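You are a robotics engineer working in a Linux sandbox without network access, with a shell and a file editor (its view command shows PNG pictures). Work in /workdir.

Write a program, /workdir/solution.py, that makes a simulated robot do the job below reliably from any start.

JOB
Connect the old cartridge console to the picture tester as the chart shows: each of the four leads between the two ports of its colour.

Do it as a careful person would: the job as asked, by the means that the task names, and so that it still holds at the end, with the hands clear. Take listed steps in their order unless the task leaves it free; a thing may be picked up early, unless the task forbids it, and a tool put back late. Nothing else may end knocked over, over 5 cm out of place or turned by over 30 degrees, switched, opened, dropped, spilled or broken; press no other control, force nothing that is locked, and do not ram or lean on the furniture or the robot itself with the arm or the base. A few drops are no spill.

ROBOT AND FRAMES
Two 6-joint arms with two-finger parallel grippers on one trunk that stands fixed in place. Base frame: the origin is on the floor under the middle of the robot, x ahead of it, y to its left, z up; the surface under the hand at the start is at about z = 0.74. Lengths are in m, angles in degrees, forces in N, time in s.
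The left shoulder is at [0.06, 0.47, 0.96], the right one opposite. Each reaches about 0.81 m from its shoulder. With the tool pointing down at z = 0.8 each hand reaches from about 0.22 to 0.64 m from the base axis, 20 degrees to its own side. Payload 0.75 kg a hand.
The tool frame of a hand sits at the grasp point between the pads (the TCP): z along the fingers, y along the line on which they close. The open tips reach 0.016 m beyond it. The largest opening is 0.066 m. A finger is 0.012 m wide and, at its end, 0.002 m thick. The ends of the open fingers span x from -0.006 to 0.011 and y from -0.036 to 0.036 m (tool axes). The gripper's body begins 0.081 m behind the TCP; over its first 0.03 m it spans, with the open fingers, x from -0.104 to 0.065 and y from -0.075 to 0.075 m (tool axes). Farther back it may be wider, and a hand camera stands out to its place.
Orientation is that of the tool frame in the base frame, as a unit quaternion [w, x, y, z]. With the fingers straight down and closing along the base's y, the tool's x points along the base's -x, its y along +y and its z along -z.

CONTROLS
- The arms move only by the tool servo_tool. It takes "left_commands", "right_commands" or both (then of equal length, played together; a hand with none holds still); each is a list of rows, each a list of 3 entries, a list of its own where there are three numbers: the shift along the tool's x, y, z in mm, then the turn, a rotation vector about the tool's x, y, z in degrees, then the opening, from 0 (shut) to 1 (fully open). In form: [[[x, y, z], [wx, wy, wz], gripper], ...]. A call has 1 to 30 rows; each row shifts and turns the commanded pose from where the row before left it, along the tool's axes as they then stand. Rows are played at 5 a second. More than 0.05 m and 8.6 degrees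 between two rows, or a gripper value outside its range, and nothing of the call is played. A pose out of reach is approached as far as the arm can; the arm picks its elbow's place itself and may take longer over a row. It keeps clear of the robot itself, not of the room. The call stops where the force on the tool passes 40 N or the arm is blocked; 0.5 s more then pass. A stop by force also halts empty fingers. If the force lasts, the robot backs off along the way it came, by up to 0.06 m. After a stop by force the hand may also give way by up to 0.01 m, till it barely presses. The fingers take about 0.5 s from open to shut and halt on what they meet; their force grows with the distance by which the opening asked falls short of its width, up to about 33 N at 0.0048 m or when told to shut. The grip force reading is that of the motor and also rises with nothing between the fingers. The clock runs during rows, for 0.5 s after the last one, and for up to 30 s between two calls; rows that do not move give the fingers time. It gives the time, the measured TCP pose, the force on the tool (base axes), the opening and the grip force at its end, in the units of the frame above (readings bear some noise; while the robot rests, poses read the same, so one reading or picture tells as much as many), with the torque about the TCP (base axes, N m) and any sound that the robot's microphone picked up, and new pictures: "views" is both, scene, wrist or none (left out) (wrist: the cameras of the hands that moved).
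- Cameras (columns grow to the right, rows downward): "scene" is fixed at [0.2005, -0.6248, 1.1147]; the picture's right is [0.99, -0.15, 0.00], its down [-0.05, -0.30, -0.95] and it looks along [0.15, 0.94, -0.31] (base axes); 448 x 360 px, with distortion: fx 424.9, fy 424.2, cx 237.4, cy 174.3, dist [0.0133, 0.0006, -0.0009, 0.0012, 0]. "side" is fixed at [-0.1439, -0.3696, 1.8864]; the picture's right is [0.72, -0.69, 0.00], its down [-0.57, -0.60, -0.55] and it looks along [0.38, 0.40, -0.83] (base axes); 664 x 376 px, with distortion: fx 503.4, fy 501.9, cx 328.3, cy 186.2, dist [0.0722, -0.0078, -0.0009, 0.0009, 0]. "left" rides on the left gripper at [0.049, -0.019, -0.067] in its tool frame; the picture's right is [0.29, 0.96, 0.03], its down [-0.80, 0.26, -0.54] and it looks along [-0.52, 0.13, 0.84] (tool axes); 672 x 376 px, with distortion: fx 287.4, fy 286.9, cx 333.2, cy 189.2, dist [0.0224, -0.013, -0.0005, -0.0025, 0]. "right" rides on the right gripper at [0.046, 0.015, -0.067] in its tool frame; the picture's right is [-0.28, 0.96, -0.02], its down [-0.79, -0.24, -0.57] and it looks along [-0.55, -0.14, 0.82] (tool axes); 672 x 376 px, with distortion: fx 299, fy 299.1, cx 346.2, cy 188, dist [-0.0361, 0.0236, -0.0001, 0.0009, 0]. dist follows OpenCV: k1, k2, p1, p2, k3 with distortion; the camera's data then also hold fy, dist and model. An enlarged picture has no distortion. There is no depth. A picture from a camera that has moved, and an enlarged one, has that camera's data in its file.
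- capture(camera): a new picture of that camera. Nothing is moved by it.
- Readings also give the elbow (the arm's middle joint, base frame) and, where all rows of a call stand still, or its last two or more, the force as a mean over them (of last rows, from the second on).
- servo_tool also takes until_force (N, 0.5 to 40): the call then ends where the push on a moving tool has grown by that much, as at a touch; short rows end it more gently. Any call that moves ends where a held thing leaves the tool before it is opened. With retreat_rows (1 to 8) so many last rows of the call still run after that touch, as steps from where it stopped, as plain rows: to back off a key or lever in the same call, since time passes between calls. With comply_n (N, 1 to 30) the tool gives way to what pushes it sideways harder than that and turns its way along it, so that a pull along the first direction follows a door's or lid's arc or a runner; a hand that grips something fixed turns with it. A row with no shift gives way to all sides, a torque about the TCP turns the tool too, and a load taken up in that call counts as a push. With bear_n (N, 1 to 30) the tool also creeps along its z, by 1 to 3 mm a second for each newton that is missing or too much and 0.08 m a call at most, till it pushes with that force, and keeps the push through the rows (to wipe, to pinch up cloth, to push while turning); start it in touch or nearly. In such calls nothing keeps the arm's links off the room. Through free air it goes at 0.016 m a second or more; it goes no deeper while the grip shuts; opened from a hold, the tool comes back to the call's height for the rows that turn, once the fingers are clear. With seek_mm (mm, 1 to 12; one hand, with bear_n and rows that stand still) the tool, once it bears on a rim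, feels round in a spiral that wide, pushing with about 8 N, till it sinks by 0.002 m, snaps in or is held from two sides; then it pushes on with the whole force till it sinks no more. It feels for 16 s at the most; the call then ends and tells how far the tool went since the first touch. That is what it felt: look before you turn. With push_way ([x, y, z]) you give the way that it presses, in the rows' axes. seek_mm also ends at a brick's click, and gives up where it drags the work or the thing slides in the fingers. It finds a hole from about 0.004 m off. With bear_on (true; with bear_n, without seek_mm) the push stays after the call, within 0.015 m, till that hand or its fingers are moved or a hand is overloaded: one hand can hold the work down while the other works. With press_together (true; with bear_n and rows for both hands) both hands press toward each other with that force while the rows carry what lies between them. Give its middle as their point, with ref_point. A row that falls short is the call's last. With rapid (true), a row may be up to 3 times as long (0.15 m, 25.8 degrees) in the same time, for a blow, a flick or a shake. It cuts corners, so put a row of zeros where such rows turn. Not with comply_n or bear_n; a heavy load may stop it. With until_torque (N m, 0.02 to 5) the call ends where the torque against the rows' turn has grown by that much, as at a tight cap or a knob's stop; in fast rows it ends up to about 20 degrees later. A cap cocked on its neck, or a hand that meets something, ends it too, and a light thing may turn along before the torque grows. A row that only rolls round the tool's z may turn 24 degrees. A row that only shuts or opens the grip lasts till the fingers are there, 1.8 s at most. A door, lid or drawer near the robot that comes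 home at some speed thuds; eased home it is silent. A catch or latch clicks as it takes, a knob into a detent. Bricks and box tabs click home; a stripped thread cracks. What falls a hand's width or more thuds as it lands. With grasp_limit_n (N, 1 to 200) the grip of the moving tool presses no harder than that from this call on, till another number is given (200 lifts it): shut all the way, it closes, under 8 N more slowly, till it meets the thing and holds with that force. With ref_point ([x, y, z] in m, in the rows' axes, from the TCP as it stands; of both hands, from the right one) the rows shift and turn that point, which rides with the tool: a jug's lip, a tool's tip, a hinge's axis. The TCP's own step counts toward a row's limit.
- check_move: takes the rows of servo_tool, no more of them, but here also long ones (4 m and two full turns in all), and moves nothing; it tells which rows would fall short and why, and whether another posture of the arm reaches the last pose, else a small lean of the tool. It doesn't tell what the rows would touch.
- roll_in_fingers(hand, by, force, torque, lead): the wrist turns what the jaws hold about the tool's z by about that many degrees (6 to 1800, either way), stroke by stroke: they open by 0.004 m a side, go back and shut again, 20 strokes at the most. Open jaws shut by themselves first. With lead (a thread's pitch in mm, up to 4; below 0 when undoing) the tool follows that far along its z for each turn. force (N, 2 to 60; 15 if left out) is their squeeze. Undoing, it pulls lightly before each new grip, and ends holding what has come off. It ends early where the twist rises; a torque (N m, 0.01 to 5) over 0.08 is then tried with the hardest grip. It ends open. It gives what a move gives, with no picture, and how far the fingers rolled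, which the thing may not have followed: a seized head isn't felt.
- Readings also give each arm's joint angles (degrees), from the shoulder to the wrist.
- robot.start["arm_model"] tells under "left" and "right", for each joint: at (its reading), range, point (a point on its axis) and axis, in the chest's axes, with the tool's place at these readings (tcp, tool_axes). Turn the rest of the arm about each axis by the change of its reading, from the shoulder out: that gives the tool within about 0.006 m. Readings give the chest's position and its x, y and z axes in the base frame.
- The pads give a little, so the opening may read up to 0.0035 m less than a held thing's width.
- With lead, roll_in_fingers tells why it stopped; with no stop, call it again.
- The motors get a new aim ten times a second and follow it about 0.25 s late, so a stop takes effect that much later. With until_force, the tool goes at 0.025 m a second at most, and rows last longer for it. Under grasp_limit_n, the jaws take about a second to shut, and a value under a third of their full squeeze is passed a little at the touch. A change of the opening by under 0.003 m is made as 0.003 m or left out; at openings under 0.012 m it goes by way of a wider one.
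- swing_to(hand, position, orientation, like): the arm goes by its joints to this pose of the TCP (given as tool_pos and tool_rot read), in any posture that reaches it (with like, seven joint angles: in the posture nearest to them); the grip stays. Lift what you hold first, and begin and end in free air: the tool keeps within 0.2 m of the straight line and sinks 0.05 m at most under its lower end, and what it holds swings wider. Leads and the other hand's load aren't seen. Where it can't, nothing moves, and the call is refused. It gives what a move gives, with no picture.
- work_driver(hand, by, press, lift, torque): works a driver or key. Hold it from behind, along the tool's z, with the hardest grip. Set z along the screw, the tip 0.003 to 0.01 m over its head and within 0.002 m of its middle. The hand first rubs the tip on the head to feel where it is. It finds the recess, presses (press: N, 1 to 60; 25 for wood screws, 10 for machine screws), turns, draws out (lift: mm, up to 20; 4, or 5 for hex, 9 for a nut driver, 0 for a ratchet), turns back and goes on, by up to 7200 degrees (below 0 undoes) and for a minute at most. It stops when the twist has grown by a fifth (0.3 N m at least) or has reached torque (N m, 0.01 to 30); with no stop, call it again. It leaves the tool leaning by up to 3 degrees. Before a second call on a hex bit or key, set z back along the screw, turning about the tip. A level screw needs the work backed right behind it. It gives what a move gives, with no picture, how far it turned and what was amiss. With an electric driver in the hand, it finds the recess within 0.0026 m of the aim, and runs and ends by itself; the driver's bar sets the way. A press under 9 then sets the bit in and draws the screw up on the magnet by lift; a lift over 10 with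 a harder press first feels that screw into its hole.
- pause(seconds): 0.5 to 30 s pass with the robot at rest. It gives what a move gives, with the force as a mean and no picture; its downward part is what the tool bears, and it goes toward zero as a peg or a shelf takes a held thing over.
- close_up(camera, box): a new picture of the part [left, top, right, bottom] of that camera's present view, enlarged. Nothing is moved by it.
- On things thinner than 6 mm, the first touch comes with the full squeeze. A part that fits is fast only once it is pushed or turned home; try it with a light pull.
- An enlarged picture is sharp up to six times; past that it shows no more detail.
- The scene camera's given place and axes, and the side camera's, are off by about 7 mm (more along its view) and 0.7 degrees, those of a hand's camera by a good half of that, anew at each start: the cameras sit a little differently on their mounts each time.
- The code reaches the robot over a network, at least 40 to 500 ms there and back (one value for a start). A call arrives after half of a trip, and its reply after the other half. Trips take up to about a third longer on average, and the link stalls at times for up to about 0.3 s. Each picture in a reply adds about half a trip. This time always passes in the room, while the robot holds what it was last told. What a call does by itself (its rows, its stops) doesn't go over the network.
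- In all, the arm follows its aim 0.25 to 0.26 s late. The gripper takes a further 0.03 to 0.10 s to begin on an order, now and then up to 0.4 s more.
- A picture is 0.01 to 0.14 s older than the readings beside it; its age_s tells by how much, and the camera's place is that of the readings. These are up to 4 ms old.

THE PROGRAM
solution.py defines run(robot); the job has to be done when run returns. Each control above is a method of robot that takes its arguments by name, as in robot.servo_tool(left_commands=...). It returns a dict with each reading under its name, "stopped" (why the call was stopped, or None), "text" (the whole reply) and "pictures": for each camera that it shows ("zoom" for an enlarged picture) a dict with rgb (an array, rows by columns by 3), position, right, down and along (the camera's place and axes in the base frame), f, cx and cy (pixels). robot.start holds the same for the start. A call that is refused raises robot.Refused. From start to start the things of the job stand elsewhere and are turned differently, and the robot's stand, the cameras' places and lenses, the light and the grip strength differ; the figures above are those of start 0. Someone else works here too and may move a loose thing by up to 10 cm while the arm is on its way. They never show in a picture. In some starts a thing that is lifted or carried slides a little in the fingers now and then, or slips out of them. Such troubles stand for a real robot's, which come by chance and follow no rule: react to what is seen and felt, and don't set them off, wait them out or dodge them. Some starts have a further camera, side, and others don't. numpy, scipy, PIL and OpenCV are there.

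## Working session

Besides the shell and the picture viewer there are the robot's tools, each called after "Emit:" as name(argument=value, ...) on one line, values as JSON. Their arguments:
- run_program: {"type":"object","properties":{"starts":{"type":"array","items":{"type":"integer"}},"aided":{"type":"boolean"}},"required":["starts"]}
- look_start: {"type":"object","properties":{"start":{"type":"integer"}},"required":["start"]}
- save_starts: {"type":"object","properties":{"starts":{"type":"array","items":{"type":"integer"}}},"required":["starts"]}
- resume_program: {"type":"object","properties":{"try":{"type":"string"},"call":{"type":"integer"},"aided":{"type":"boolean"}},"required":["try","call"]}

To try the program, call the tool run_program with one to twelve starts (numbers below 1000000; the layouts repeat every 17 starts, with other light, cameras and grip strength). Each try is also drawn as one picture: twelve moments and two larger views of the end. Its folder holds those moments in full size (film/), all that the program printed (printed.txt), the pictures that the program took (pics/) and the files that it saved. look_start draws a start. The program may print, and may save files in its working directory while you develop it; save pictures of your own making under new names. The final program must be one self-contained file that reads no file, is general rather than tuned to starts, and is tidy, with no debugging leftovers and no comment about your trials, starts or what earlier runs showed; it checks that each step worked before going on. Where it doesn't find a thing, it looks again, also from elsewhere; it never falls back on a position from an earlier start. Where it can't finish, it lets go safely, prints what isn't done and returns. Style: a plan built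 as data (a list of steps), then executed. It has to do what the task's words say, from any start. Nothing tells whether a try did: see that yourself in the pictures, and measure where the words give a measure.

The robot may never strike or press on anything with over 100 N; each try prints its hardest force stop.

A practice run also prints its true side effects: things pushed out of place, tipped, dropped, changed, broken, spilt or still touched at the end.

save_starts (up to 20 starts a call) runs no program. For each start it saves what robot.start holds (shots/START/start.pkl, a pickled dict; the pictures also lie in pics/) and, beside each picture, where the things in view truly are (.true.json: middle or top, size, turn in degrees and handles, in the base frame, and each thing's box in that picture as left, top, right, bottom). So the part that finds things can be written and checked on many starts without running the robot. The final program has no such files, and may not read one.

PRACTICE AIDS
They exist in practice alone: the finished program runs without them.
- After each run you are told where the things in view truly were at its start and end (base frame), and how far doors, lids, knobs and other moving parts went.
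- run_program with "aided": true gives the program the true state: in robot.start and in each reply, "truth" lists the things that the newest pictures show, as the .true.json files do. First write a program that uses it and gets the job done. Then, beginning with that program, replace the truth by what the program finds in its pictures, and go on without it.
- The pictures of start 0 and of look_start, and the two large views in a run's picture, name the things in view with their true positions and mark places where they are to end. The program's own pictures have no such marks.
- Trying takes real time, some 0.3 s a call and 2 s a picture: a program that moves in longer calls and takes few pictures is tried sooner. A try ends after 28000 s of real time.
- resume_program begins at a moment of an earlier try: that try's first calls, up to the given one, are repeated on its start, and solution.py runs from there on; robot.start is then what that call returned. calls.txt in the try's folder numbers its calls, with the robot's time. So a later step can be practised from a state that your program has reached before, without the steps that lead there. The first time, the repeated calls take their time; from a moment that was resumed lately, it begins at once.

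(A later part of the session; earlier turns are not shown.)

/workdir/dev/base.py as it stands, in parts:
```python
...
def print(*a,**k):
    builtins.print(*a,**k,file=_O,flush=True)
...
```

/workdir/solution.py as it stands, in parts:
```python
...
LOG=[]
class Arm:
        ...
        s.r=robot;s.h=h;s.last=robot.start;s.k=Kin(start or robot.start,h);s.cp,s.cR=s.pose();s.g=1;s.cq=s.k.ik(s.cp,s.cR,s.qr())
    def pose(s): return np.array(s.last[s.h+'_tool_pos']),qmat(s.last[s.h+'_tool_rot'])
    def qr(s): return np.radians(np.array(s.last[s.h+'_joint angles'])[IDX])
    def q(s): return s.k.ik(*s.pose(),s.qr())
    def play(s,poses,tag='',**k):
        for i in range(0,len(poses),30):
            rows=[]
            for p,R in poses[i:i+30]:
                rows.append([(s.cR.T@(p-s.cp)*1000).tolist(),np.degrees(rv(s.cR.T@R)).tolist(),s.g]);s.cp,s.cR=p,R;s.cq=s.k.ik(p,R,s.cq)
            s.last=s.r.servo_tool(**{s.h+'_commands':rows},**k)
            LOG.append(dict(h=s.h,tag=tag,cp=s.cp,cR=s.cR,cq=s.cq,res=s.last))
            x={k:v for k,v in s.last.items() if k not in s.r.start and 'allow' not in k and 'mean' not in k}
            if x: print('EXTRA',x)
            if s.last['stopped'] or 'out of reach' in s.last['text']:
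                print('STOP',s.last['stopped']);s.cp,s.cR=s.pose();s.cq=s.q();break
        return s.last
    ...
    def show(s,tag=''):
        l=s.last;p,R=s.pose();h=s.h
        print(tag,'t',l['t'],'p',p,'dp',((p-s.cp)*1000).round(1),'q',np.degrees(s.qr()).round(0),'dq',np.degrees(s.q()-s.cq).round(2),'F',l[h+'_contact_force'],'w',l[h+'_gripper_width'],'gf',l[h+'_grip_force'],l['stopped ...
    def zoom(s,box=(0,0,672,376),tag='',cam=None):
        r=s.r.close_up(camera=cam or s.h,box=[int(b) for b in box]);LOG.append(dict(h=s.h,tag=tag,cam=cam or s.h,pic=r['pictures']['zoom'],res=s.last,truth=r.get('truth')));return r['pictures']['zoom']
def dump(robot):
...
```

View /workdir/v/a.png

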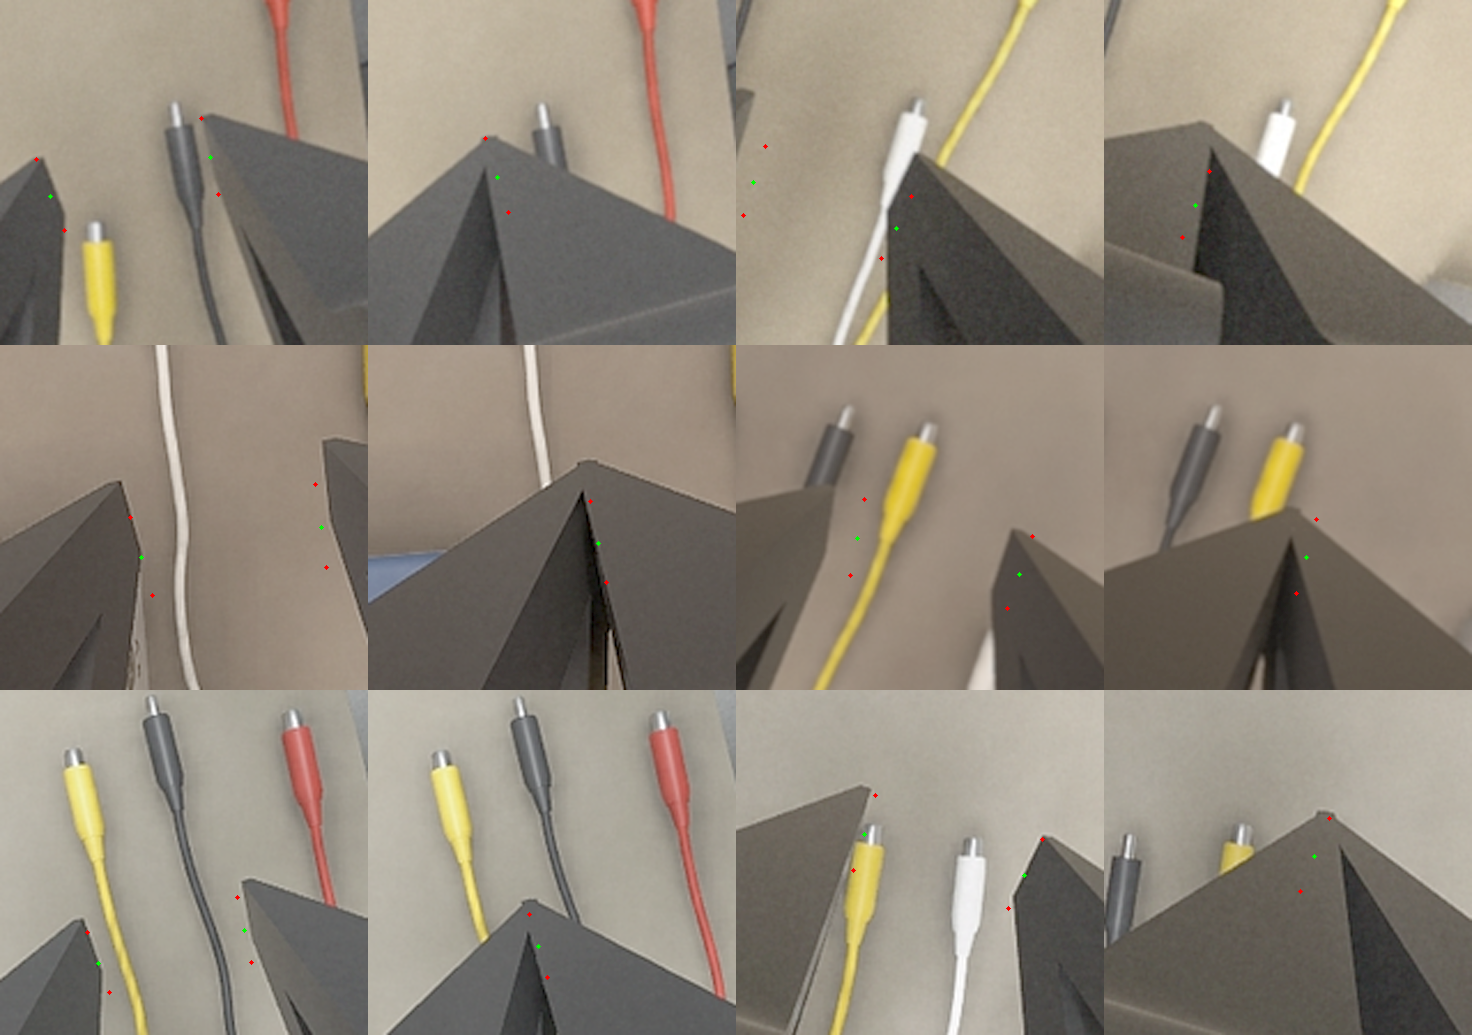

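```bash
mkdir -p /workdir/src && cd /workdir && cat > src/a_head.py <<'E'
"""Connect the cartridge console to the picture tester with the four coloured leads.

The right hand serves the tester and the left hand the console. A hand measures fingertips, plug
and port with its own camera, so the errors of the arm's readings cancel out.
Lengths are in metres unless multiplied by MM.
"""
from collections import namedtuple
from itertools import combinations, product

import cv2
import numpy as np
from scipy.spatial.transform import Rotation

MM = 1e-3
X, Y, Z = np.eye(3)

HAND_FOR = {"tester": "right", "console": "left"}
# Ports along each front panel, in mm to the left of its middle.
PORTS = {"tester": {"white": 72, "red": 32, "yellow": -14, "black": -72},
         "console": {"black": 70, "yellow": 10, "white": -30, "red": -70}}
RING, RING_INSIDE, HOLE, BLACK_RING = 8.52 * MM, 5.38 * MM, 4.68 * MM, 9.02 * MM
PORT_HEIGHT = 35 * MM
# Mixes of R, G and B in which each colour is brighter than its surroundings.
CHANNEL = {"red": (1, -1, 0), "yellow": (.5, .5, -1), "white": (.1, .3, .6), "black": (-.4, -.4, -.2)}

# A plug's frame lies at its shoulder, with x along the metal barrel.
Shape = namedtuple("Shape", "radius barrel")
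SHAPES = dict.fromkeys(CHANNEL, Shape(6.03 * MM, 7.85 * MM)) | {"black": Shape(5.5 * MM, 10 * MM)}

SURFACE = 0.74       # rough height of the table, good enough to aim a camera
TILT = 35            # lean of the hand over a plug, at which its camera sees the port
TRAVEL_HEIGHT = 0.875


class Setback(Exception):
    """A step did not work out and may be tried again."""


# ---------------------------------------------------------------- geometry

def unit(v):
    return v / np.linalg.norm(v, axis=-1, keepdims=True)


def rotation(vector):
    return cv2.Rodrigues(np.array(vector, float))[0]


def turn(axis, degrees):
    return rotation(axis * np.radians(degrees))


def rotation_vector(R):
    return Rotation.from_matrix(R).as_rotvec()


def angle_about(axis, a, b):
    """The turn about axis, in radians, that carries direction a to direction b."""
    return np.arctan2(axis @ np.cross(a, b), a @ b - (a @ axis) * (b @ axis))


class Pose:
    """A frame: its origin p and its axes, the columns of R."""

    def __init__(self, p=(0, 0, 0), R=np.eye(3)):
        self.p, self.R = np.array(p, float), R

    def __matmul__(self, other):
        return Pose(self.at(other.p), self.R @ other.R)

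    def at(self, points):
        return self.p + np.asarray(points) @ self.R.T

    def local(self, points):
        return (np.asarray(points) - self.p) @ self.R

    def inverse(self):
        return Pose(-self.p @ self.R, self.R.T)

    def moved(self, shift, spin=(0, 0, 0)):
        return Pose(self.p + shift, rotation(spin) @ self.R)

    def way_to(self, other):
        return np.r_[other.p - self.p, rotation_vector(other.R @ self.R.T)]

    def level(self):
        """The upright frame with the same origin and heading."""
        return Pose(self.p, rotation(Z * angle_about(Z, X, self.R[:, 0])))


class Chain:
    """Kinematics of one arm, with the elbow up and the wrist bent the positive way."""

    JOINTS = [0, 1, 3, 4, 5, 6]

    def __init__(self, model, chest):
        self.home = np.radians(model["at"])[self.JOINTS]
        self.limits = np.radians(model["range"])[self.JOINTS]
        self.axes = unit(np.array(model["axis"], float)[self.JOINTS])
        self.points = np.array(model["point"])[self.JOINTS] + chest
        self.tool = Pose(model["tcp"] + chest, rotation(rotation_vector(np.transpose(model["tool_axes"]))))
        self.zero = self.posture(np.zeros(6))

    def posture(self, q):
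        """The tool's pose, the joints' axes and a point on each."""
        link, axes, points = Pose(), [], []
        for axis, point, angle in zip(self.axes, self.points, q - self.home):
            axes.append(link.R @ axis)
            points.append(link.at(point))
            R = rotation(axis * angle)
            link = link @ Pose(point - R @ point, R)
        return link @ self.tool, np.array(axes), np.array(points)

    def pose(self, q):
        return self.posture(q)[0]

    def jacobian(self, q, point):
        """Shift and turn of a point of the tool for each radian of each joint."""
        tool, axes, points = self.posture(q)
        return np.c_[np.cross(axes, tool.at(point) - points), axes].T

    def joints(self, pose):
        """Joint angles for a pose; beyond reach, those of the stretched arm."""
        tool, axes, (base, shoulder, elbow, _, wrist, _) = self.zero
        goal = pose.at(tool.local(wrist))
        q = np.zeros(6)
        q[0] = angle_about(axes[0], wrist - base, goal - base)
        span = rotation(-axes[0] * q[0]) @ (goal - base) + base - shoulder
        upper, fore = elbow - shoulder, wrist - elbow
        bend = (span @ span - upper @ upper - fore @ fore) / (2 * np.linalg.norm(upper) * np.linalg.norm(fore))
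        q[2] = np.arccos(np.clip(bend, -1, 1)) - angle_about(axes[2], upper, fore)
        q[1] = angle_about(axes[1], upper + rotation(axes[2] * q[2]) @ fore, span)
        rest = pose.R @ tool.R.T
        for axis, angle in zip(axes[:3], q):
            rest = rotation(-axis * angle) @ rest
        q[4] = np.arccos(np.clip(axes[5] @ rest @ axes[5], -1, 1))
        q[3] = angle_about(axes[3], rotation(axes[4] * q[4]) @ axes[5], rest @ axes[5])
        rest = rotation(-axes[4] * q[4]) @ rotation(-axes[3] * q[3]) @ rest
        q[5] = angle_about(axes[5], axes[4], rest @ axes[4])
        return q

    def leeway(self, pose):
        """Degrees left to the nearest joint limit, straight elbow or straight wrist."""
        q = self.joints(pose)
        lowest = np.maximum(self.limits[:, 0], np.radians([-180, -180, 25, -180, 8, -180]))
        return np.degrees(min(*(q - lowest), *(self.limits[:, 1] - q)))


# Corners of the gripper in the tool frame: fingers, rail, camera and the bracket opposite it.
GRIPPER = MM * np.array([*product((-6, 6), (-15, 15), (16,)), *product((-17, 17), (-26, 26), (-15,)),
                         *product((-27, 27), (-38, 38), (-45,)),
                         *product((-30, 30), (-76, -50, -25, 0, 25, 50, 76), (-67, -95)),
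                         *product((45, 69), (-30, 30), (-64,)), *product((-65, -102), (-25, 25), (-92,)),
                         *product((-114,), (-25, 25), (-114,))])
ROBOT_PLATE = np.array([[-1, -1, 0], [0.18, 1, 0.838]])
# A device and the chart behind it, in the frame of the device's panel.
DEVICE_BOX = np.array([[0, -0.11, -0.1], [0.3, 0.11, 0.052]])


def box_distance(points, box):
    """Distance of each point from a box, negative inside it."""
    beyond = np.maximum(box[0] - points, points - box[1])
    return np.linalg.norm(np.maximum(beyond, 0), axis=-1) + np.minimum(beyond.max(-1), 0)


def grip_pose(colour, tilt, roll=0, flip=0):
    """The tool's pose in the frame of a plug that it takes from the table."""
    R = turn(Y, -tilt) @ turn(X, 180) @ turn(Z, flip)
    corners = MM * np.array([[-6, 0, 16], [6, 0, 16]]) @ R.T
    behind = 8.5 * MM if tilt > 25 else 5 * MM
    place = [-behind - corners[:, 0].max(), 0, -SHAPES[colour].radius - corners[:, 2].min()]
    return Pose(R=turn(X, roll)) @ Pose(place, R)


E
cat > src/dv.py <<'E'
import json,glob,pickle,sys
import numpy as np
np.set_printoptions(precision=4, suppress=True, linewidth=200)
def truth(s):
    T={}
    for f in glob.glob(f'/workdir/shots/{s}/pics/*.true.json'):
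        d=json.load(open(f));d=d if isinstance(d,list) else d.get('things',d)
        for t in d: T[t['name'],tuple(t['centre'])]=t
    return list(T.values())
def true_face(T,dev):
    d=[t for t in T if dev in t['name']][0];R=turn(Z,d['yaw']+90);c=np.array(d['centre']);c[2]=d['foot_top_z'][0]+0.035
    return Pose(c-R[:,0]*d['size'][1]/2,R)
def true_plug(T,col,dev):
    t=sorted([t for t in T if t['name']==col+' plug'],key=lambda t:t['centre'][1])[0 if dev=='tester' else -1]
    R=turn(Z,(t['yaw']+90)%180-(180 if dev=='tester' else 0));return Pose(t['centre']+R[:,0]*.016,R)
E
cat > an11.py <<'E'
exec(open('src/a_head.py').read());exec(open('src/dv.py').read())
for s in range(17):
    st=pickle.load(open(f'shots/{s}/start.pkl','rb'));T=truth(s);F={d:true_face(T,d) for d in PORTS};o=f'{s:2d}'
    for dev,h in HAND_FOR.items():
        k=Chain(st['arm_model'][h],np.array(st['chest position']))
        if s==0:
            q=np.radians([50,35,95,-45,35,-95]);print(np.degrees(k.joints(k.pose(q))))
        def clear(t): P=t.at(GRIPPER);return min(box_distance(f.local(P),DEVICE_BOX).min() for f in F.values()),box_distance(P,ROBOT_PLATE).min()
        o+=' |'
        for c in PORTS[dev]:
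            pl=true_plug(T,c,dev);r='-'
            for tilt,roll in [(35,r) for r in(0,8,-8,15,-15)]+[(t,r) for r in(0,10,-10,20,-20,28,-28) for t in(0,15,-15,-30)]:
                t=pl@grip_pose(c,tilt,roll);a,b=clear(t)
                if a>.015 and b>.005 and k.leeway(t)>5 and k.leeway(t.moved(Z*.1))>5: r=f'{tilt}/{roll}';break
                if (tilt,roll)==(35,0): why='D'*bool(a<=.015)+'P'*bool(b<=.005)+'K'*bool(k.leeway(t)<=5)
            o+=' '+c[0]+('.' if r=='35/0' else why+r)
        o+=' ins'
        for c,u in PORTS[dev].items():
            l={r:k.leeway(F[dev]@Pose([-.008,u*MM,0])@grip_pose(c,35,r)) for r in(0,10,-10,20,-20)};b=max(l,key=l.get);o+=f' {l[0]:.0f}'+(f'({b}:{l[b]:.0f})' if l[0]<15 else '')
    print(o)
E
python3 an11.py
```

```text
[ 49.9874  35.0043  94.9927 -44.9953  34.9924 -95.0157]
[ 49.9741  35.0014  94.985  -44.9828  35.0014 -95.0413]
 0 | wDK0/20 rP35/-8 yD35/8 bK35/15 ins 15 22 28 25 | bD0/0 yD35/-15 wD0/0 rP35/8 ins 15(20:30) 17 19 22
 1 | wDK0/20 r. yDK35/8 b. ins 16 23 29 23 | b. yD35/-15 wD0/0 r. ins 10(20:31) 15 19 23
 2 | wD35/8 r. y. bD35/15 ins 30 35 31 26 | b. yD35/-8 wD35/-15 r. ins 15(10:26) 22 22 17
 3 | wD-30/0 rP0/-20 yD0/0 b. ins 22 19 15 12(-20:30) | b. yD35/-8 wD35/-8 rP35/15 ins 26 32 26 20
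 4 | wD0/0 r. y. b. ins 26 21 16 10(-20:32) | b. y. wD-30/0 r. ins 15(20:36) 20 24 29
 5 | wD-30/0 rP35/-8 y. b. ins 28 28 23 18 | b. y. wD0/0 rP35/15 ins 15 21 25 29
 6 | wD-15/0 r. y. b. ins 8(20:18) 16 23 25 | b. yD-30/0 wD-30/0 r. ins 11(20:29) 15(20:34) 18 21
 7 | wD0/0 r. yD35/15 b. ins 26 28 23 17 | b. yD0/0 wD35/-15 rP35/8 ins 18 24 28 29
 8 | wD0/0 r. yK35/8 b. ins -3(20:14) 11(20:21) 20 28 | b. y. wD35/-15 r. ins 3(20:22) 7(20:27) 9(20:30) 13(20:34)
 9 | wD0/0 rP- yD35/8 bP35/-8 ins 32 31 27 23 | b. y. wD0/-20 rP35/15 ins 17 22 26 29
10 | wD0/0 r. yD35/15 b. ins 9(20:20) 18 25 33 | b. yD35/-15 wD-15/-20 rD35/-8 ins 11(20:30) 15(20:35) 18 21
11 | wD0/0 r. y. b. ins 15(-20:27) 11(-20:31) 6(-20:28) 1(-20:22) | b. yD0/0 wD0/0 r. ins 10(20:31) 15 19 23
12 | wD0/0 r. y. b. ins 15 22 28 24 | b. yD35/-15 wD-15/0 rP35/15 ins 21 26 30 34
13 | wD-30/0 rP0/-20 yD35/8 b. ins 30 35 32 27 | b. yD35/-15 wD35/-15 rP35/8 ins 2(20:23) 7(20:28) 11(20:32) 14(20:33)
14 | wD0/0 r. yD0/0 b. ins 17 24 30 25 | b. yD-15/0 wD-15/0 r. ins 19 24 27 31
15 | wD0/0 r. y. b. ins 20 26 27 21 | b. yD35/-8 wD-30/0 r. ins 7(20:25) 10(20:30) 13(20:33) 16
16 | wD0/20 r. yD35/15 b. ins 29 27 23 18 | b. yD35/-8 wD0/0 rP0/20 ins 22 27 31 30
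```

```bash
cd /workdir && cat > src/b_vision.py <<'E'
# ---------------------------------------------------------------- fitting outlines to pictures

Edge = namedtuple("Edge", "colour points along outward")
Fit = namedtuple("Fit", "pose share count")


class Picture:
    """An undistorted picture, with the camera's place corrected by mount (camera axes)."""

    def __init__(self, shot, mount):
        self.rgb = shot["rgb"].astype(np.float32)
        self.size = np.array(self.rgb.shape[1::-1])
        self.f, self.centre = shot["f"], np.array([shot["cx"], shot["cy"]])
        R = rotation(rotation_vector(np.c_[shot["right"], shot["down"], shot["along"]]))
        self.camera = Pose(shot["position"] + R @ mount, R)
        self.gradients = {}

    def project(self, points):
        local = self.camera.local(points)
        return local[..., :2] / np.maximum(local[..., 2:], MM) * self.f + self.centre

    def on_level(self, pixels, height):
        """Where the rays through these pixels meet a level plane."""
        flat = (pixels - self.centre) / self.f
        rays = flat @ self.camera.R.T[:2] + self.camera.R[:, 2]
        return self.camera.p + rays * (height - self.camera.p[2]) / np.minimum(rays[..., 2:], -0.05)

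    def inside(self, pixels, margin=3):
        return ((pixels > margin) & (pixels < self.size - 1 - margin)).all(-1)

    def gradient(self, colour, blur):
        """The gradient of a colour's channel, in units of the picture's noise."""
        if (colour, blur) not in self.gradients:
            smooth = cv2.GaussianBlur(self.rgb @ np.float32(CHANNEL[colour]), (0, 0), blur)
            slope = np.dstack(np.gradient(smooth)[::-1])
            self.gradients[colour, blur] = slope / (3 * np.median(np.linalg.norm(slope, axis=2)) + 0.01)
        return self.gradients[colour, blur]

    def direction(self, colour, blur):
        """The gradient's direction, fading out where there is no edge."""
        slope = self.gradient(colour, blur)
        return slope / np.sqrt(1 + np.sum(slope ** 2, 2, keepdims=True))

    def trace(self, edge):
        """An edge's pixels and its outward normals there."""
        pixels = self.project(edge.points)
        normals = unit(self.project(edge.points + edge.along * 1e-4) - pixels)[..., ::-1] * (1, -1)
        outward = self.project(edge.points + edge.outward * 1e-4) - pixels
        return pixels, normals * np.sign(np.sum(normals * outward, -1, keepdims=True))


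def sample(image, pixels, interpolation=cv2.INTER_LINEAR):
    return cv2.remap(image, pixels.astype(np.float32), None, interpolation)


E
cat > src/d_hand.py <<'E'
# ---------------------------------------------------------------- moving a hand

def raised(pose):
    """The pose, lifted if need be till the gripper clears the devices and the robot's plate."""
    return pose.moved(Z * max(0, TRAVEL_HEIGHT - pose.at(GRIPPER)[:, 2].min()))


class Hand:
    """One arm with its gripper and camera. aim is the commanded pose, pose the measured one."""

    STIFFNESS = np.array([64, 240, 250, 62, 110, 8])                # N m / rad
    PLAY = np.radians([0.15, 0.55, 0.35, 0.2, 0.2, 0.2])            # lag of a joint from friction

    def __init__(self, robot, side):
        self.robot, self.side = robot, side
        self.outward = 1 if side == "left" else -1
        self.chain = Chain(robot.start["arm_model"][side], np.array(robot.start["chest position"]))
        self.frame = np.array(robot.start["pictures"][side]["rgb"].shape[1::-1])
        self.mount = np.zeros(3)
        self.opening = 1.0
        self.sounds = []
        self.lag = np.zeros(6)
        self.read(robot.start)
        self.aim = self.pose

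    def read(self, reply):
        w, *xyz = reply[self.side + "_tool_rot"]
        self.pose = Pose(reply[self.side + "_tool_pos"], Rotation.from_quat([*xyz, w]).as_matrix())
        self.q = np.radians(reply[self.side + "_joint angles"])[Chain.JOINTS]
        self.force = np.array(reply[self.side + "_contact_force"])
        self.width = reply[self.side + "_gripper_width"]
        if reply.get("heard"):
            self.sounds.append(str(reply["heard"]))

    def heard(self, sound):
        return any(sound in text for text in self.sounds)

    def play(self, poses):
        """Pass through the poses, one row each."""
        for first in range(0, len(poses), 30):
            rows = []
            for pose in poses[first:first + 30]:
                step = self.aim.inverse() @ pose
                shift, spin = np.round(step.p / MM, 1), np.round(np.degrees(rotation_vector(step.R)), 2)
                rows.append([shift.tolist(), spin.tolist(), self.opening])
                before = self.chain.joints(self.aim)
                self.aim = self.aim @ Pose(shift * MM, rotation(np.radians(spin)))
                self.lag = np.clip(self.lag + self.chain.joints(self.aim) - before, -self.PLAY, self.PLAY)
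            reply = self.robot.servo_tool(**{self.side + "_commands": rows})
            self.read(reply)
            if reply["stopped"] or "out of reach" in reply["text"]:
                self.aim = self.pose
                raise Setback(f"the {self.side} arm stopped: {reply['stopped'] or 'out of reach'}")

    def glide(self, goal, pace=0.025, rest=0):
        way = self.aim.way_to(goal)
        count = int(max(np.linalg.norm(way[:3]) / pace, np.linalg.norm(way[3:]) / 0.12)) + 1
        self.play([self.aim.moved(*np.split(way * (i + 1) / count, 2)) for i in range(count)] + [goal] * rest)

    def travel(self, goal):
        """Go up, across and down."""
        if raised(self.aim).p[2] > self.aim.p[2] + 0.005:
            self.glide(raised(self.aim))
        end = self.chain.joints(raised(goal))
        for q in np.linspace(self.q, end, int(np.abs(end - self.q)[:5].max() / 0.6) + 2)[1:]:
            pose = raised(self.chain.pose(q))
            *xyz, w = Rotation.from_matrix(pose.R).as_quat().tolist()
            reply = self.robot.swing_to(hand=self.side, position=pose.p.tolist(), orientation=[w, *xyz],
                                        like=np.insert(np.degrees(q), 2, 0).tolist())
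            self.lag = np.clip(q - self.q, -self.PLAY, self.PLAY)
            self.read(reply)
            self.aim = self.pose if reply["stopped"] else pose
            if reply["stopped"]:
                raise Setback(f"the {self.side} arm stopped: {reply['stopped']}")
        if self.aim.p[2] > goal.p[2] + 0.002:
            self.glide(goal)

    def nudge(self, point, way, pace=0.025):
        """Shift and turn a point of the tool by a little, taking up the joints' play."""
        q = self.chain.joints(self.aim)
        weights = np.repeat([1 / (0.15 * MM), 1 / np.radians(0.7)], 3)
        J = self.chain.jacobian(q, point) * weights[:, None]
        step = np.linalg.solve(J.T @ J + np.diag(0.02 / self.PLAY ** 2), J.T @ (way * weights))
        step += (np.sign(step) * self.PLAY - self.lag) * np.minimum(1, np.abs(step) / np.radians(0.1))
        self.glide(self.aim.moved(*np.split(self.chain.pose(q).way_to(self.chain.pose(q + step)), 2)), pace)

    def settle(self, goal, part=Pose(), within=2 * MM, tries=5):
        """Bring a part of the tool to the goal by the readings; within may differ along the goal's axes."""
        for _ in range(tries):
            way = (self.pose @ part).way_to(goal)
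            if np.linalg.norm(way[:3] @ goal.R / within) < 1 and np.linalg.norm(way[3:]) < np.radians(1.5):
                return
            self.nudge(part.p, way)

    def grip(self, opening):
        self.opening = opening
        self.play([self.aim])

    def look(self, box=None):
        box = [0, 0, *self.frame] if box is None else box
        reply = self.robot.close_up(camera=self.side, box=[int(value) for value in box])
        return Picture(reply["pictures"]["zoom"], self.mount)

    def park(self):
        self.travel(Pose([0.34, 0.52 * self.outward, 0.98], facing(90 * self.outward, 0)))


def facing(heading, tilt):
    """The tool's axes with its camera side toward the heading and its fingers tilted that way."""
    return turn(Z, heading) @ turn(Y, -tilt) @ turn(X, 180)


E
cat > src/spy.py <<'E'

import builtins,traceback,time
_O=open('out.txt','w');LOG=[];TAG=['']
def say(*a): builtins.print(*a,file=_O,flush=True)
class Spy:
    def __init__(s,r): s.r=r;s.start=r.start;s.Refused=r.Refused;s.truth=r.start.get('truth');s.n=0;s.t=0
    def __getattr__(s,name):
        def call(**k):
            res=getattr(s.r,name)(**k);s.n+=1;s.t=res.get('t',s.t);s.truth=res.get('truth',s.truth)
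            LOG.append(dict(name=name,args=k,res=res,tag=TAG[0],n=s.n));return res
        return call
    def dump(s): pickle.dump(dict(start=s.start,log=LOG),open('log.pkl','wb'))
E
cat > dev/e14.py <<'E'
def run(robot):
  robot=Spy(robot)
  try:
    H={d:Hand(robot,h) for d,h in HAND_FOR.items()};T=robot.truth
    for h in H.values(): h.park()
    for dev,h in H.items():
        h.travel(Pose([.28,.03+.16*h.outward,.94],facing(0,48)));TAG[0]=f'face {dev}';h.look()
        F=true_face(T,dev);h.travel(F@Pose([-.09,0,.1],facing(0,45)));TAG[0]=f'near {dev}';h.look()
        T=T+[t for t in robot.truth if t not in T]
        h.travel(Pose([.33,.03+.28*h.outward,1.02],facing(90*h.outward,30)));TAG[0]=f'survey {dev}';h.look()
        T=T+[t for t in robot.truth if t not in T]
        for c in PORTS[dev]:
            pl=true_plug(T,c,dev);tilt=0 if c in('white',) else 35
            g=(pl@grip_pose(c,tilt)).moved(Z*.075)
            if h.chain.leeway(g)<5 or box_distance(g.at(GRIPPER),ROBOT_PLATE).min()<.005: say('skip',c,dev);continue
            if c in('white','black'):
                h.travel(Pose(pl.p+[-.03*(c=='white'),0,.19],facing(90*h.outward,20)));TAG[0]=f'high {dev} {c}';h.look()
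            h.travel(g);TAG[0]=f'hover {dev} {c}';pic=h.look()
            if c in('black','red'):
                x,y=np.clip(pic.project(pl.at([-.016,0,0])),[170,95],[500,280]);TAG[0]=f'zoom {dev} {c}';h.look((x-168,y-94,x+168,y+94))
        h.park()
  except Exception: say(traceback.format_exc())
  finally: robot.dump()
E
sed -i 's/^TRAVEL_HEIGHT = 0.875/TRAVEL_HEIGHT = 0.86/' src/a_head.py
cat src/a_head.py src/b_vision.py src/d_hand.py src/dv.py src/spy.py dev/e14.py > solution.py; df -h . | tail -1
```

```text
/dev/vda        252G  1.9G   80G   3% /
```

Emit:
run_program(starts=[2,3,9,11,13,17], aided=true)

```text
start 2: the program ran to its end; ended at 61 s after 72 calls; force stops 0; side effects: none; picture: runs/019_start2/film.png
truly, at the start (base frame, m): red lead middle [0.332, -0.021, 0.741]; red plug middle [0.387, 0.256, 0.744], turned -11.0 degrees; red plug middle [0.277, -0.299, 0.744], turned -11.0 degrees; black lead middle [0.357, -0.147, 0.742]; black plug middle [0.358, 0.135, 0.745], turned -7.0 degrees; black plug middle [0.352, -0.428, 0.744], turned -1.0 degrees; yellow lead middle [0.354, -0.148, 0.741]; yellow plug middle [0.41, 0.13, 0.744], turned -11.0 degrees; yellow plug middle [0.3, -0.425, 0.744], turned -11.0 degrees; white lead middle [0.388, -0.083, 0.743]; white plug middle [0.438, 0.196, 0.744], turned -12.0 degrees; white plug middle [0.324, -0.357, 0.744], turned 170.0 degrees; old cartridge console middle [0.523, 0.002, 0.784], turned -108.0 degrees; picture tester middle [0.498, -0.245, 0.78], turned -111.0 degrees; wiring chart middle [0.713, -0.116, 0.868], turned -95.0 degrees
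truly, at the end (base frame, m): red lead middle [0.332, -0.021, 0.741]; red plug middle [0.387, 0.256, 0.744], turned -11.0 degrees; red plug middle [0.277, -0.299, 0.744], turned -11.0 degrees; black lead middle [0.357, -0.147, 0.742]; black plug middle [0.358, 0.135, 0.745], turned -7.0 degrees; black plug middle [0.352, -0.428, 0.744], turned -1.0 degrees; yellow lead middle [0.354, -0.148, 0.741]; yellow plug middle [0.41, 0.13, 0.744], turned -11.0 degrees; yellow plug middle [0.3, -0.425, 0.744], turned -11.0 degrees; white lead middle [0.388, -0.083, 0.743]; white plug middle [0.438, 0.196, 0.744], turned -12.0 degrees; white plug middle [0.324, -0.357, 0.744], turned 170.0 degrees; picture tester middle [0.498, -0.245, 0.78], turned -111.0 degrees

start 3: the program ran to its end; ended at 73 s after 72 calls; force stops 0; side effects: none; picture: runs/019_start3/film.png
truly, at the start (base frame, m): red lead middle [0.238, -0.036, 0.745]; red plug middle [0.256, 0.247, 0.748], turned -4.0 degrees; red plug middle [0.221, -0.318, 0.748], turned -4.0 degrees; black lead middle [0.288, -0.028, 0.745]; black plug middle [0.299, 0.255, 0.748], turned -2.0 degrees; black plug middle [0.278, -0.312, 0.748], turned -2.0 degrees; yellow lead middle [0.333, -0.107, 0.745]; yellow plug middle [0.312, 0.175, 0.748], turned 5.0 degrees; yellow plug middle [0.358, -0.389, 0.748], turned 4.0 degrees; white lead middle [0.371, -0.007, 0.745]; white plug middle [0.387, 0.272, 0.748], turned -6.0 degrees; white plug middle [0.33, -0.28, 0.748], turned -25.0 degrees; old cartridge console middle [0.458, 0.051, 0.787], turned -92.0 degrees; picture tester middle [0.445, -0.195, 0.783], turned -83.0 degrees; wiring chart middle [0.642, -0.02, 0.884], turned -93.0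 degrees
truly, at the end (base frame, m): red lead middle [0.238, -0.036, 0.745]; red plug middle [0.256, 0.247, 0.748], turned -4.0 degrees; red plug middle [0.221, -0.318, 0.748], turned -4.0 degrees; black lead middle [0.288, -0.028, 0.745]; black plug middle [0.299, 0.255, 0.748], turned -2.0 degrees; black plug middle [0.278, -0.312, 0.748], turned -2.0 degrees; yellow lead middle [0.333, -0.107, 0.745]; yellow plug middle [0.312, 0.175, 0.748], turned 5.0 degrees; yellow plug middle [0.358, -0.389, 0.748], turned 4.0 degrees; white lead middle [0.371, -0.007, 0.745]; white plug middle [0.387, 0.272, 0.748], turned -6.0 degrees; white plug middle [0.33, -0.28, 0.748], turned -25.0 degrees; picture tester middle [0.445, -0.195, 0.783], turned -83.0 degrees; light switch rocker middle [0.722, -0.496, 1.195], turned to 7.0 degrees (shut -7.0, open 7.0)
truly, parts that move: light switch rocker turns from -7 (shut) to 7 (open) degrees: 7 at the start, 7 to 7 on the way, 7 at the end

start 9: the program ran to its end; ended at 64 s after 71 calls; force stops 0; side effects: none; picture: runs/019_start9/film.png
truly, at the start (base frame, m): red lead middle [0.222, -0.048, 0.733]; red plug middle [0.254, 0.234, 0.736], turned -6.0 degrees; red plug middle [0.19, -0.33, 0.736], turned -7.0 degrees; black lead middle [0.275, -0.036, 0.733]; black plug middle [0.302, 0.247, 0.736], turned -5.0 degrees; black plug middle [0.248, -0.319, 0.736], turned -6.0 degrees; yellow lead middle [0.307, -0.032, 0.733]; yellow plug middle [0.334, 0.25, 0.736], turned -5.0 degrees; yellow plug middle [0.282, -0.315, 0.736], turned -5.0 degrees; white lead middle [0.368, -0.094, 0.733]; white plug middle [0.386, 0.189, 0.736], turned -4.0 degrees; white plug middle [0.351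, -0.377, 0.736], turned -4.0 degrees; picture tester middle [0.434, -0.165, 0.773], turned -95.0 degrees; old cartridge console middle [0.467, 0.111, 0.777], turned -95.0 degrees; wiring chart middle [0.643, -0.063, 0.867], turned -95.0 degrees
truly, at the end (base frame, m): red lead middle [0.222, -0.048, 0.733]; red plug middle [0.254, 0.234, 0.736], turned -6.0 degrees; red plug middle [0.19, -0.33, 0.736], turned -7.0 degrees; black lead middle [0.275, -0.036, 0.733]; black plug middle [0.302, 0.247, 0.736], turned -5.0 degrees; black plug middle [0.248, -0.319, 0.736], turned -6.0 degrees; yellow lead middle [0.307, -0.032, 0.733]; yellow plug middle [0.334, 0.25, 0.736], turned -5.0 degrees; yellow plug middle [0.282, -0.315, 0.736], turned -5.0 degrees; white lead middle [0.368, -0.094, 0.733]; white plug middle [0.386, 0.189, 0.736], turned -4.0 degrees; white plug middle [0.351, -0.377, 0.736], turned -4.0 degrees; picture tester middle [0.434, -0.165, 0.773], turned -95.0 degrees; light switch rocker middle [0.696, -0.51, 1.183], turned to 7.0 degrees (shut -7.0, open 7.0)
truly, parts that move: light switch rocker turns from -7 (shut) to 7 (open) degrees: 7 at the start, 7 to 7 on the way, 7 at the end

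start 11: the program ran to its end; ended at 64 s after 73 calls; force stops 0; side effects: none; picture: runs/019_start11/film.png
truly, at the start (base frame, m): red lead middle [0.311, 0.029, 0.742]; red plug middle [0.307, 0.312, 0.745], turned 1.0 degrees; red plug middle [0.316, -0.255, 0.745], turned 0.0 degrees; black lead middle [0.339, 0.117, 0.743]; black plug middle [0.367, 0.4, 0.745], turned -5.0 degrees; black plug middle [0.278, -0.155, 0.746], turned -38.0 degrees; yellow lead middle [0.396, 0.025, 0.745]; yellow plug middle [0.39, 0.299, 0.745], turned 21.0 degrees; yellow plug middle [0.368, -0.254, 0.745], turned 176.0 degrees; white lead middle [0.426, 0.146, 0.742]; white plug middle [0.466, 0.426, 0.745], turned -8.0 degrees; white plug middle [0.369, -0.131, 0.745], turned -17.0 degrees; picture tester middle [0.507, -0.096, 0.781], turned -67.0 degrees; old cartridge console middle [0.518, 0.175, 0.786], turned -95.0 degrees; wiring chart middle [0.713, 0.091, 0.881], turned -96.0 degrees
truly, at the end (base frame, m): red lead middle [0.311, 0.029, 0.742]; red plug middle [0.307, 0.312, 0.745], turned 1.0 degrees; red plug middle [0.316, -0.255, 0.745], turned 0.0 degrees; black lead middle [0.339, 0.117, 0.743]; black plug middle [0.367, 0.4, 0.745], turned -5.0 degrees; black plug middle [0.278, -0.155, 0.746], turned -38.0 degrees; yellow lead middle [0.396, 0.025, 0.745]; yellow plug middle [0.39, 0.299, 0.745], turned 21.0 degrees; yellow plug middle [0.368, -0.254, 0.745], turned 176.0 degrees; white lead middle [0.426, 0.146, 0.742]; white plug middle [0.466, 0.426, 0.745], turned -8.0 degrees; white plug middle [0.369, -0.131, 0.745], turned -17.0 degrees; old cartridge console middle [0.518, 0.175, 0.786], turned -95.0 degrees

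start 13: the program ran to its end; ended at 64 s after 74 calls; force stops 0; side effects: none; picture: runs/019_start13/film.png
truly, at the start (base frame, m): red lead middle [0.247, -0.042, 0.749]; red plug middle [0.26, 0.241, 0.752], turned -3.0 degrees; red plug middle [0.233, -0.325, 0.752], turned -3.0 degrees; black lead middle [0.306, 0.063, 0.751]; black plug middle [0.326, 0.342, 0.752], turned -5.0 degrees; black plug middle [0.266, -0.214, 0.752], turned -5.0 degrees; yellow lead middle [0.303, -0.044, 0.749]; yellow plug middle [0.394, 0.211, 0.753], turned -48.0 degrees; yellow plug middle [0.278, -0.325, 0.752], turned -4.0 degrees; white lead middle [0.36, 0.03, 0.749]; white plug middle [0.385, 0.312, 0.752], turned -5.0 degrees; white plug middle [0.336, -0.253, 0.752], turned -5.0 degrees; old cartridge console middle [0.468, 0.116, 0.793], turned -113.0 degrees; picture tester middle [0.442, -0.15, 0.789], turned -99.0 degrees; wiring chart middle [0.661, -0.004, 0.881], turned -94.0 degrees
truly, at the end (base frame, m): red lead middle [0.247, -0.042, 0.749]; red plug middle [0.26, 0.241, 0.752], turned -3.0 degrees; red plug middle [0.233, -0.325, 0.752], turned -3.0 degrees; black lead middle [0.306, 0.063, 0.751]; black plug middle [0.326, 0.342, 0.752], turned -5.0 degrees; black plug middle [0.266, -0.214, 0.752], turned -5.0 degrees; yellow lead middle [0.303, -0.044, 0.749]; yellow plug middle [0.394, 0.211, 0.753], turned -48.0 degrees; yellow plug middle [0.278, -0.325, 0.752], turned -4.0 degrees; white lead middle [0.36, 0.03, 0.749]; white plug middle [0.385, 0.312, 0.752], turned -5.0 degrees; white plug middle [0.336, -0.253, 0.752], turned -5.0 degrees; picture tester middle [0.442, -0.15, 0.789], turned -99.0 degrees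; light switch rocker middle [0.725, -0.45, 1.2], turned to 7.0 degrees (shut -7.0, open 7.0)
truly, parts that move: light switch rocker turns from -7 (shut) to 7 (open) degrees: 7 at the start, 7 to 7 on the way, 7 at the end

start 17: the program ran to its end; ended at 66 s after 74 calls; force stops 0; side effects: none; picture: runs/019_start17/film.png
truly, at the start (base frame, m): red lead middle [0.257, 0.157, 0.742]; red plug middle [0.259, 0.441, 0.745], turned 0.0 degrees; red plug middle [0.255, -0.126, 0.745], turned 0.0 degrees; black lead middle [0.322, 0.216, 0.742]; black plug middle [0.345, 0.488, 0.745], turned 18.0 degrees; black plug middle [0.297, -0.063, 0.745], turned -6.0 degrees; yellow lead middle [0.331, 0.152, 0.743]; yellow plug middle [0.328, 0.435, 0.745], turned 0.0 degrees; yellow plug middle [0.334, -0.131, 0.745], turned 1.0 degrees; white lead middle [0.381, 0.189, 0.742]; white plug middle [0.391, 0.472, 0.745], turned -2.0 degrees; white plug middle [0.371, -0.095, 0.745], turned -2.0 degrees; picture tester middle [0.465, -0.009, 0.782], turned -83.0 degrees; old cartridge console middle [0.465, 0.316, 0.786], turned -82.0 degrees; wiring chart middle [0.663, 0.103, 0.881], turned -91.0 degrees
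truly, at the end (base frame, m): red lead middle [0.257, 0.157, 0.742]; red plug middle [0.259, 0.441, 0.745], turned 0.0 degrees; red plug middle [0.255, -0.126, 0.745], turned 0.0 degrees; black lead middle [0.322, 0.216, 0.742]; black plug middle [0.345, 0.488, 0.745], turned 18.0 degrees; black plug middle [0.297, -0.063, 0.745], turned -6.0 degrees; yellow lead middle [0.331, 0.152, 0.743]; yellow plug middle [0.328, 0.435, 0.745], turned 0.0 degrees; yellow plug middle [0.334, -0.131, 0.745], turned 1.0 degrees; white lead middle [0.381, 0.189, 0.742]; white plug middle [0.391, 0.472, 0.745], turned -2.0 degrees; white plug middle [0.371, -0.095, 0.745], turned -2.0 degrees; old cartridge console middle [0.465, 0.316, 0.786], turned -82.0 degrees
truly, parts that move: light switch rocker turns from -7 (shut) to 7 (open) degrees: 7 at the start, 7 to 7 on the way, 7 at the end
```

```bash
cd /workdir; tail -n 5 runs/019*/out.txt | cut -c1-250
```

```text
==> runs/019_start11/out.txt <==

==> runs/019_start13/out.txt <==

==> runs/019_start17/out.txt <==

==> runs/019_start2/out.txt <==

==> runs/019_start3/out.txt <==

==> runs/019_start9/out.txt <==
skip red tester
```

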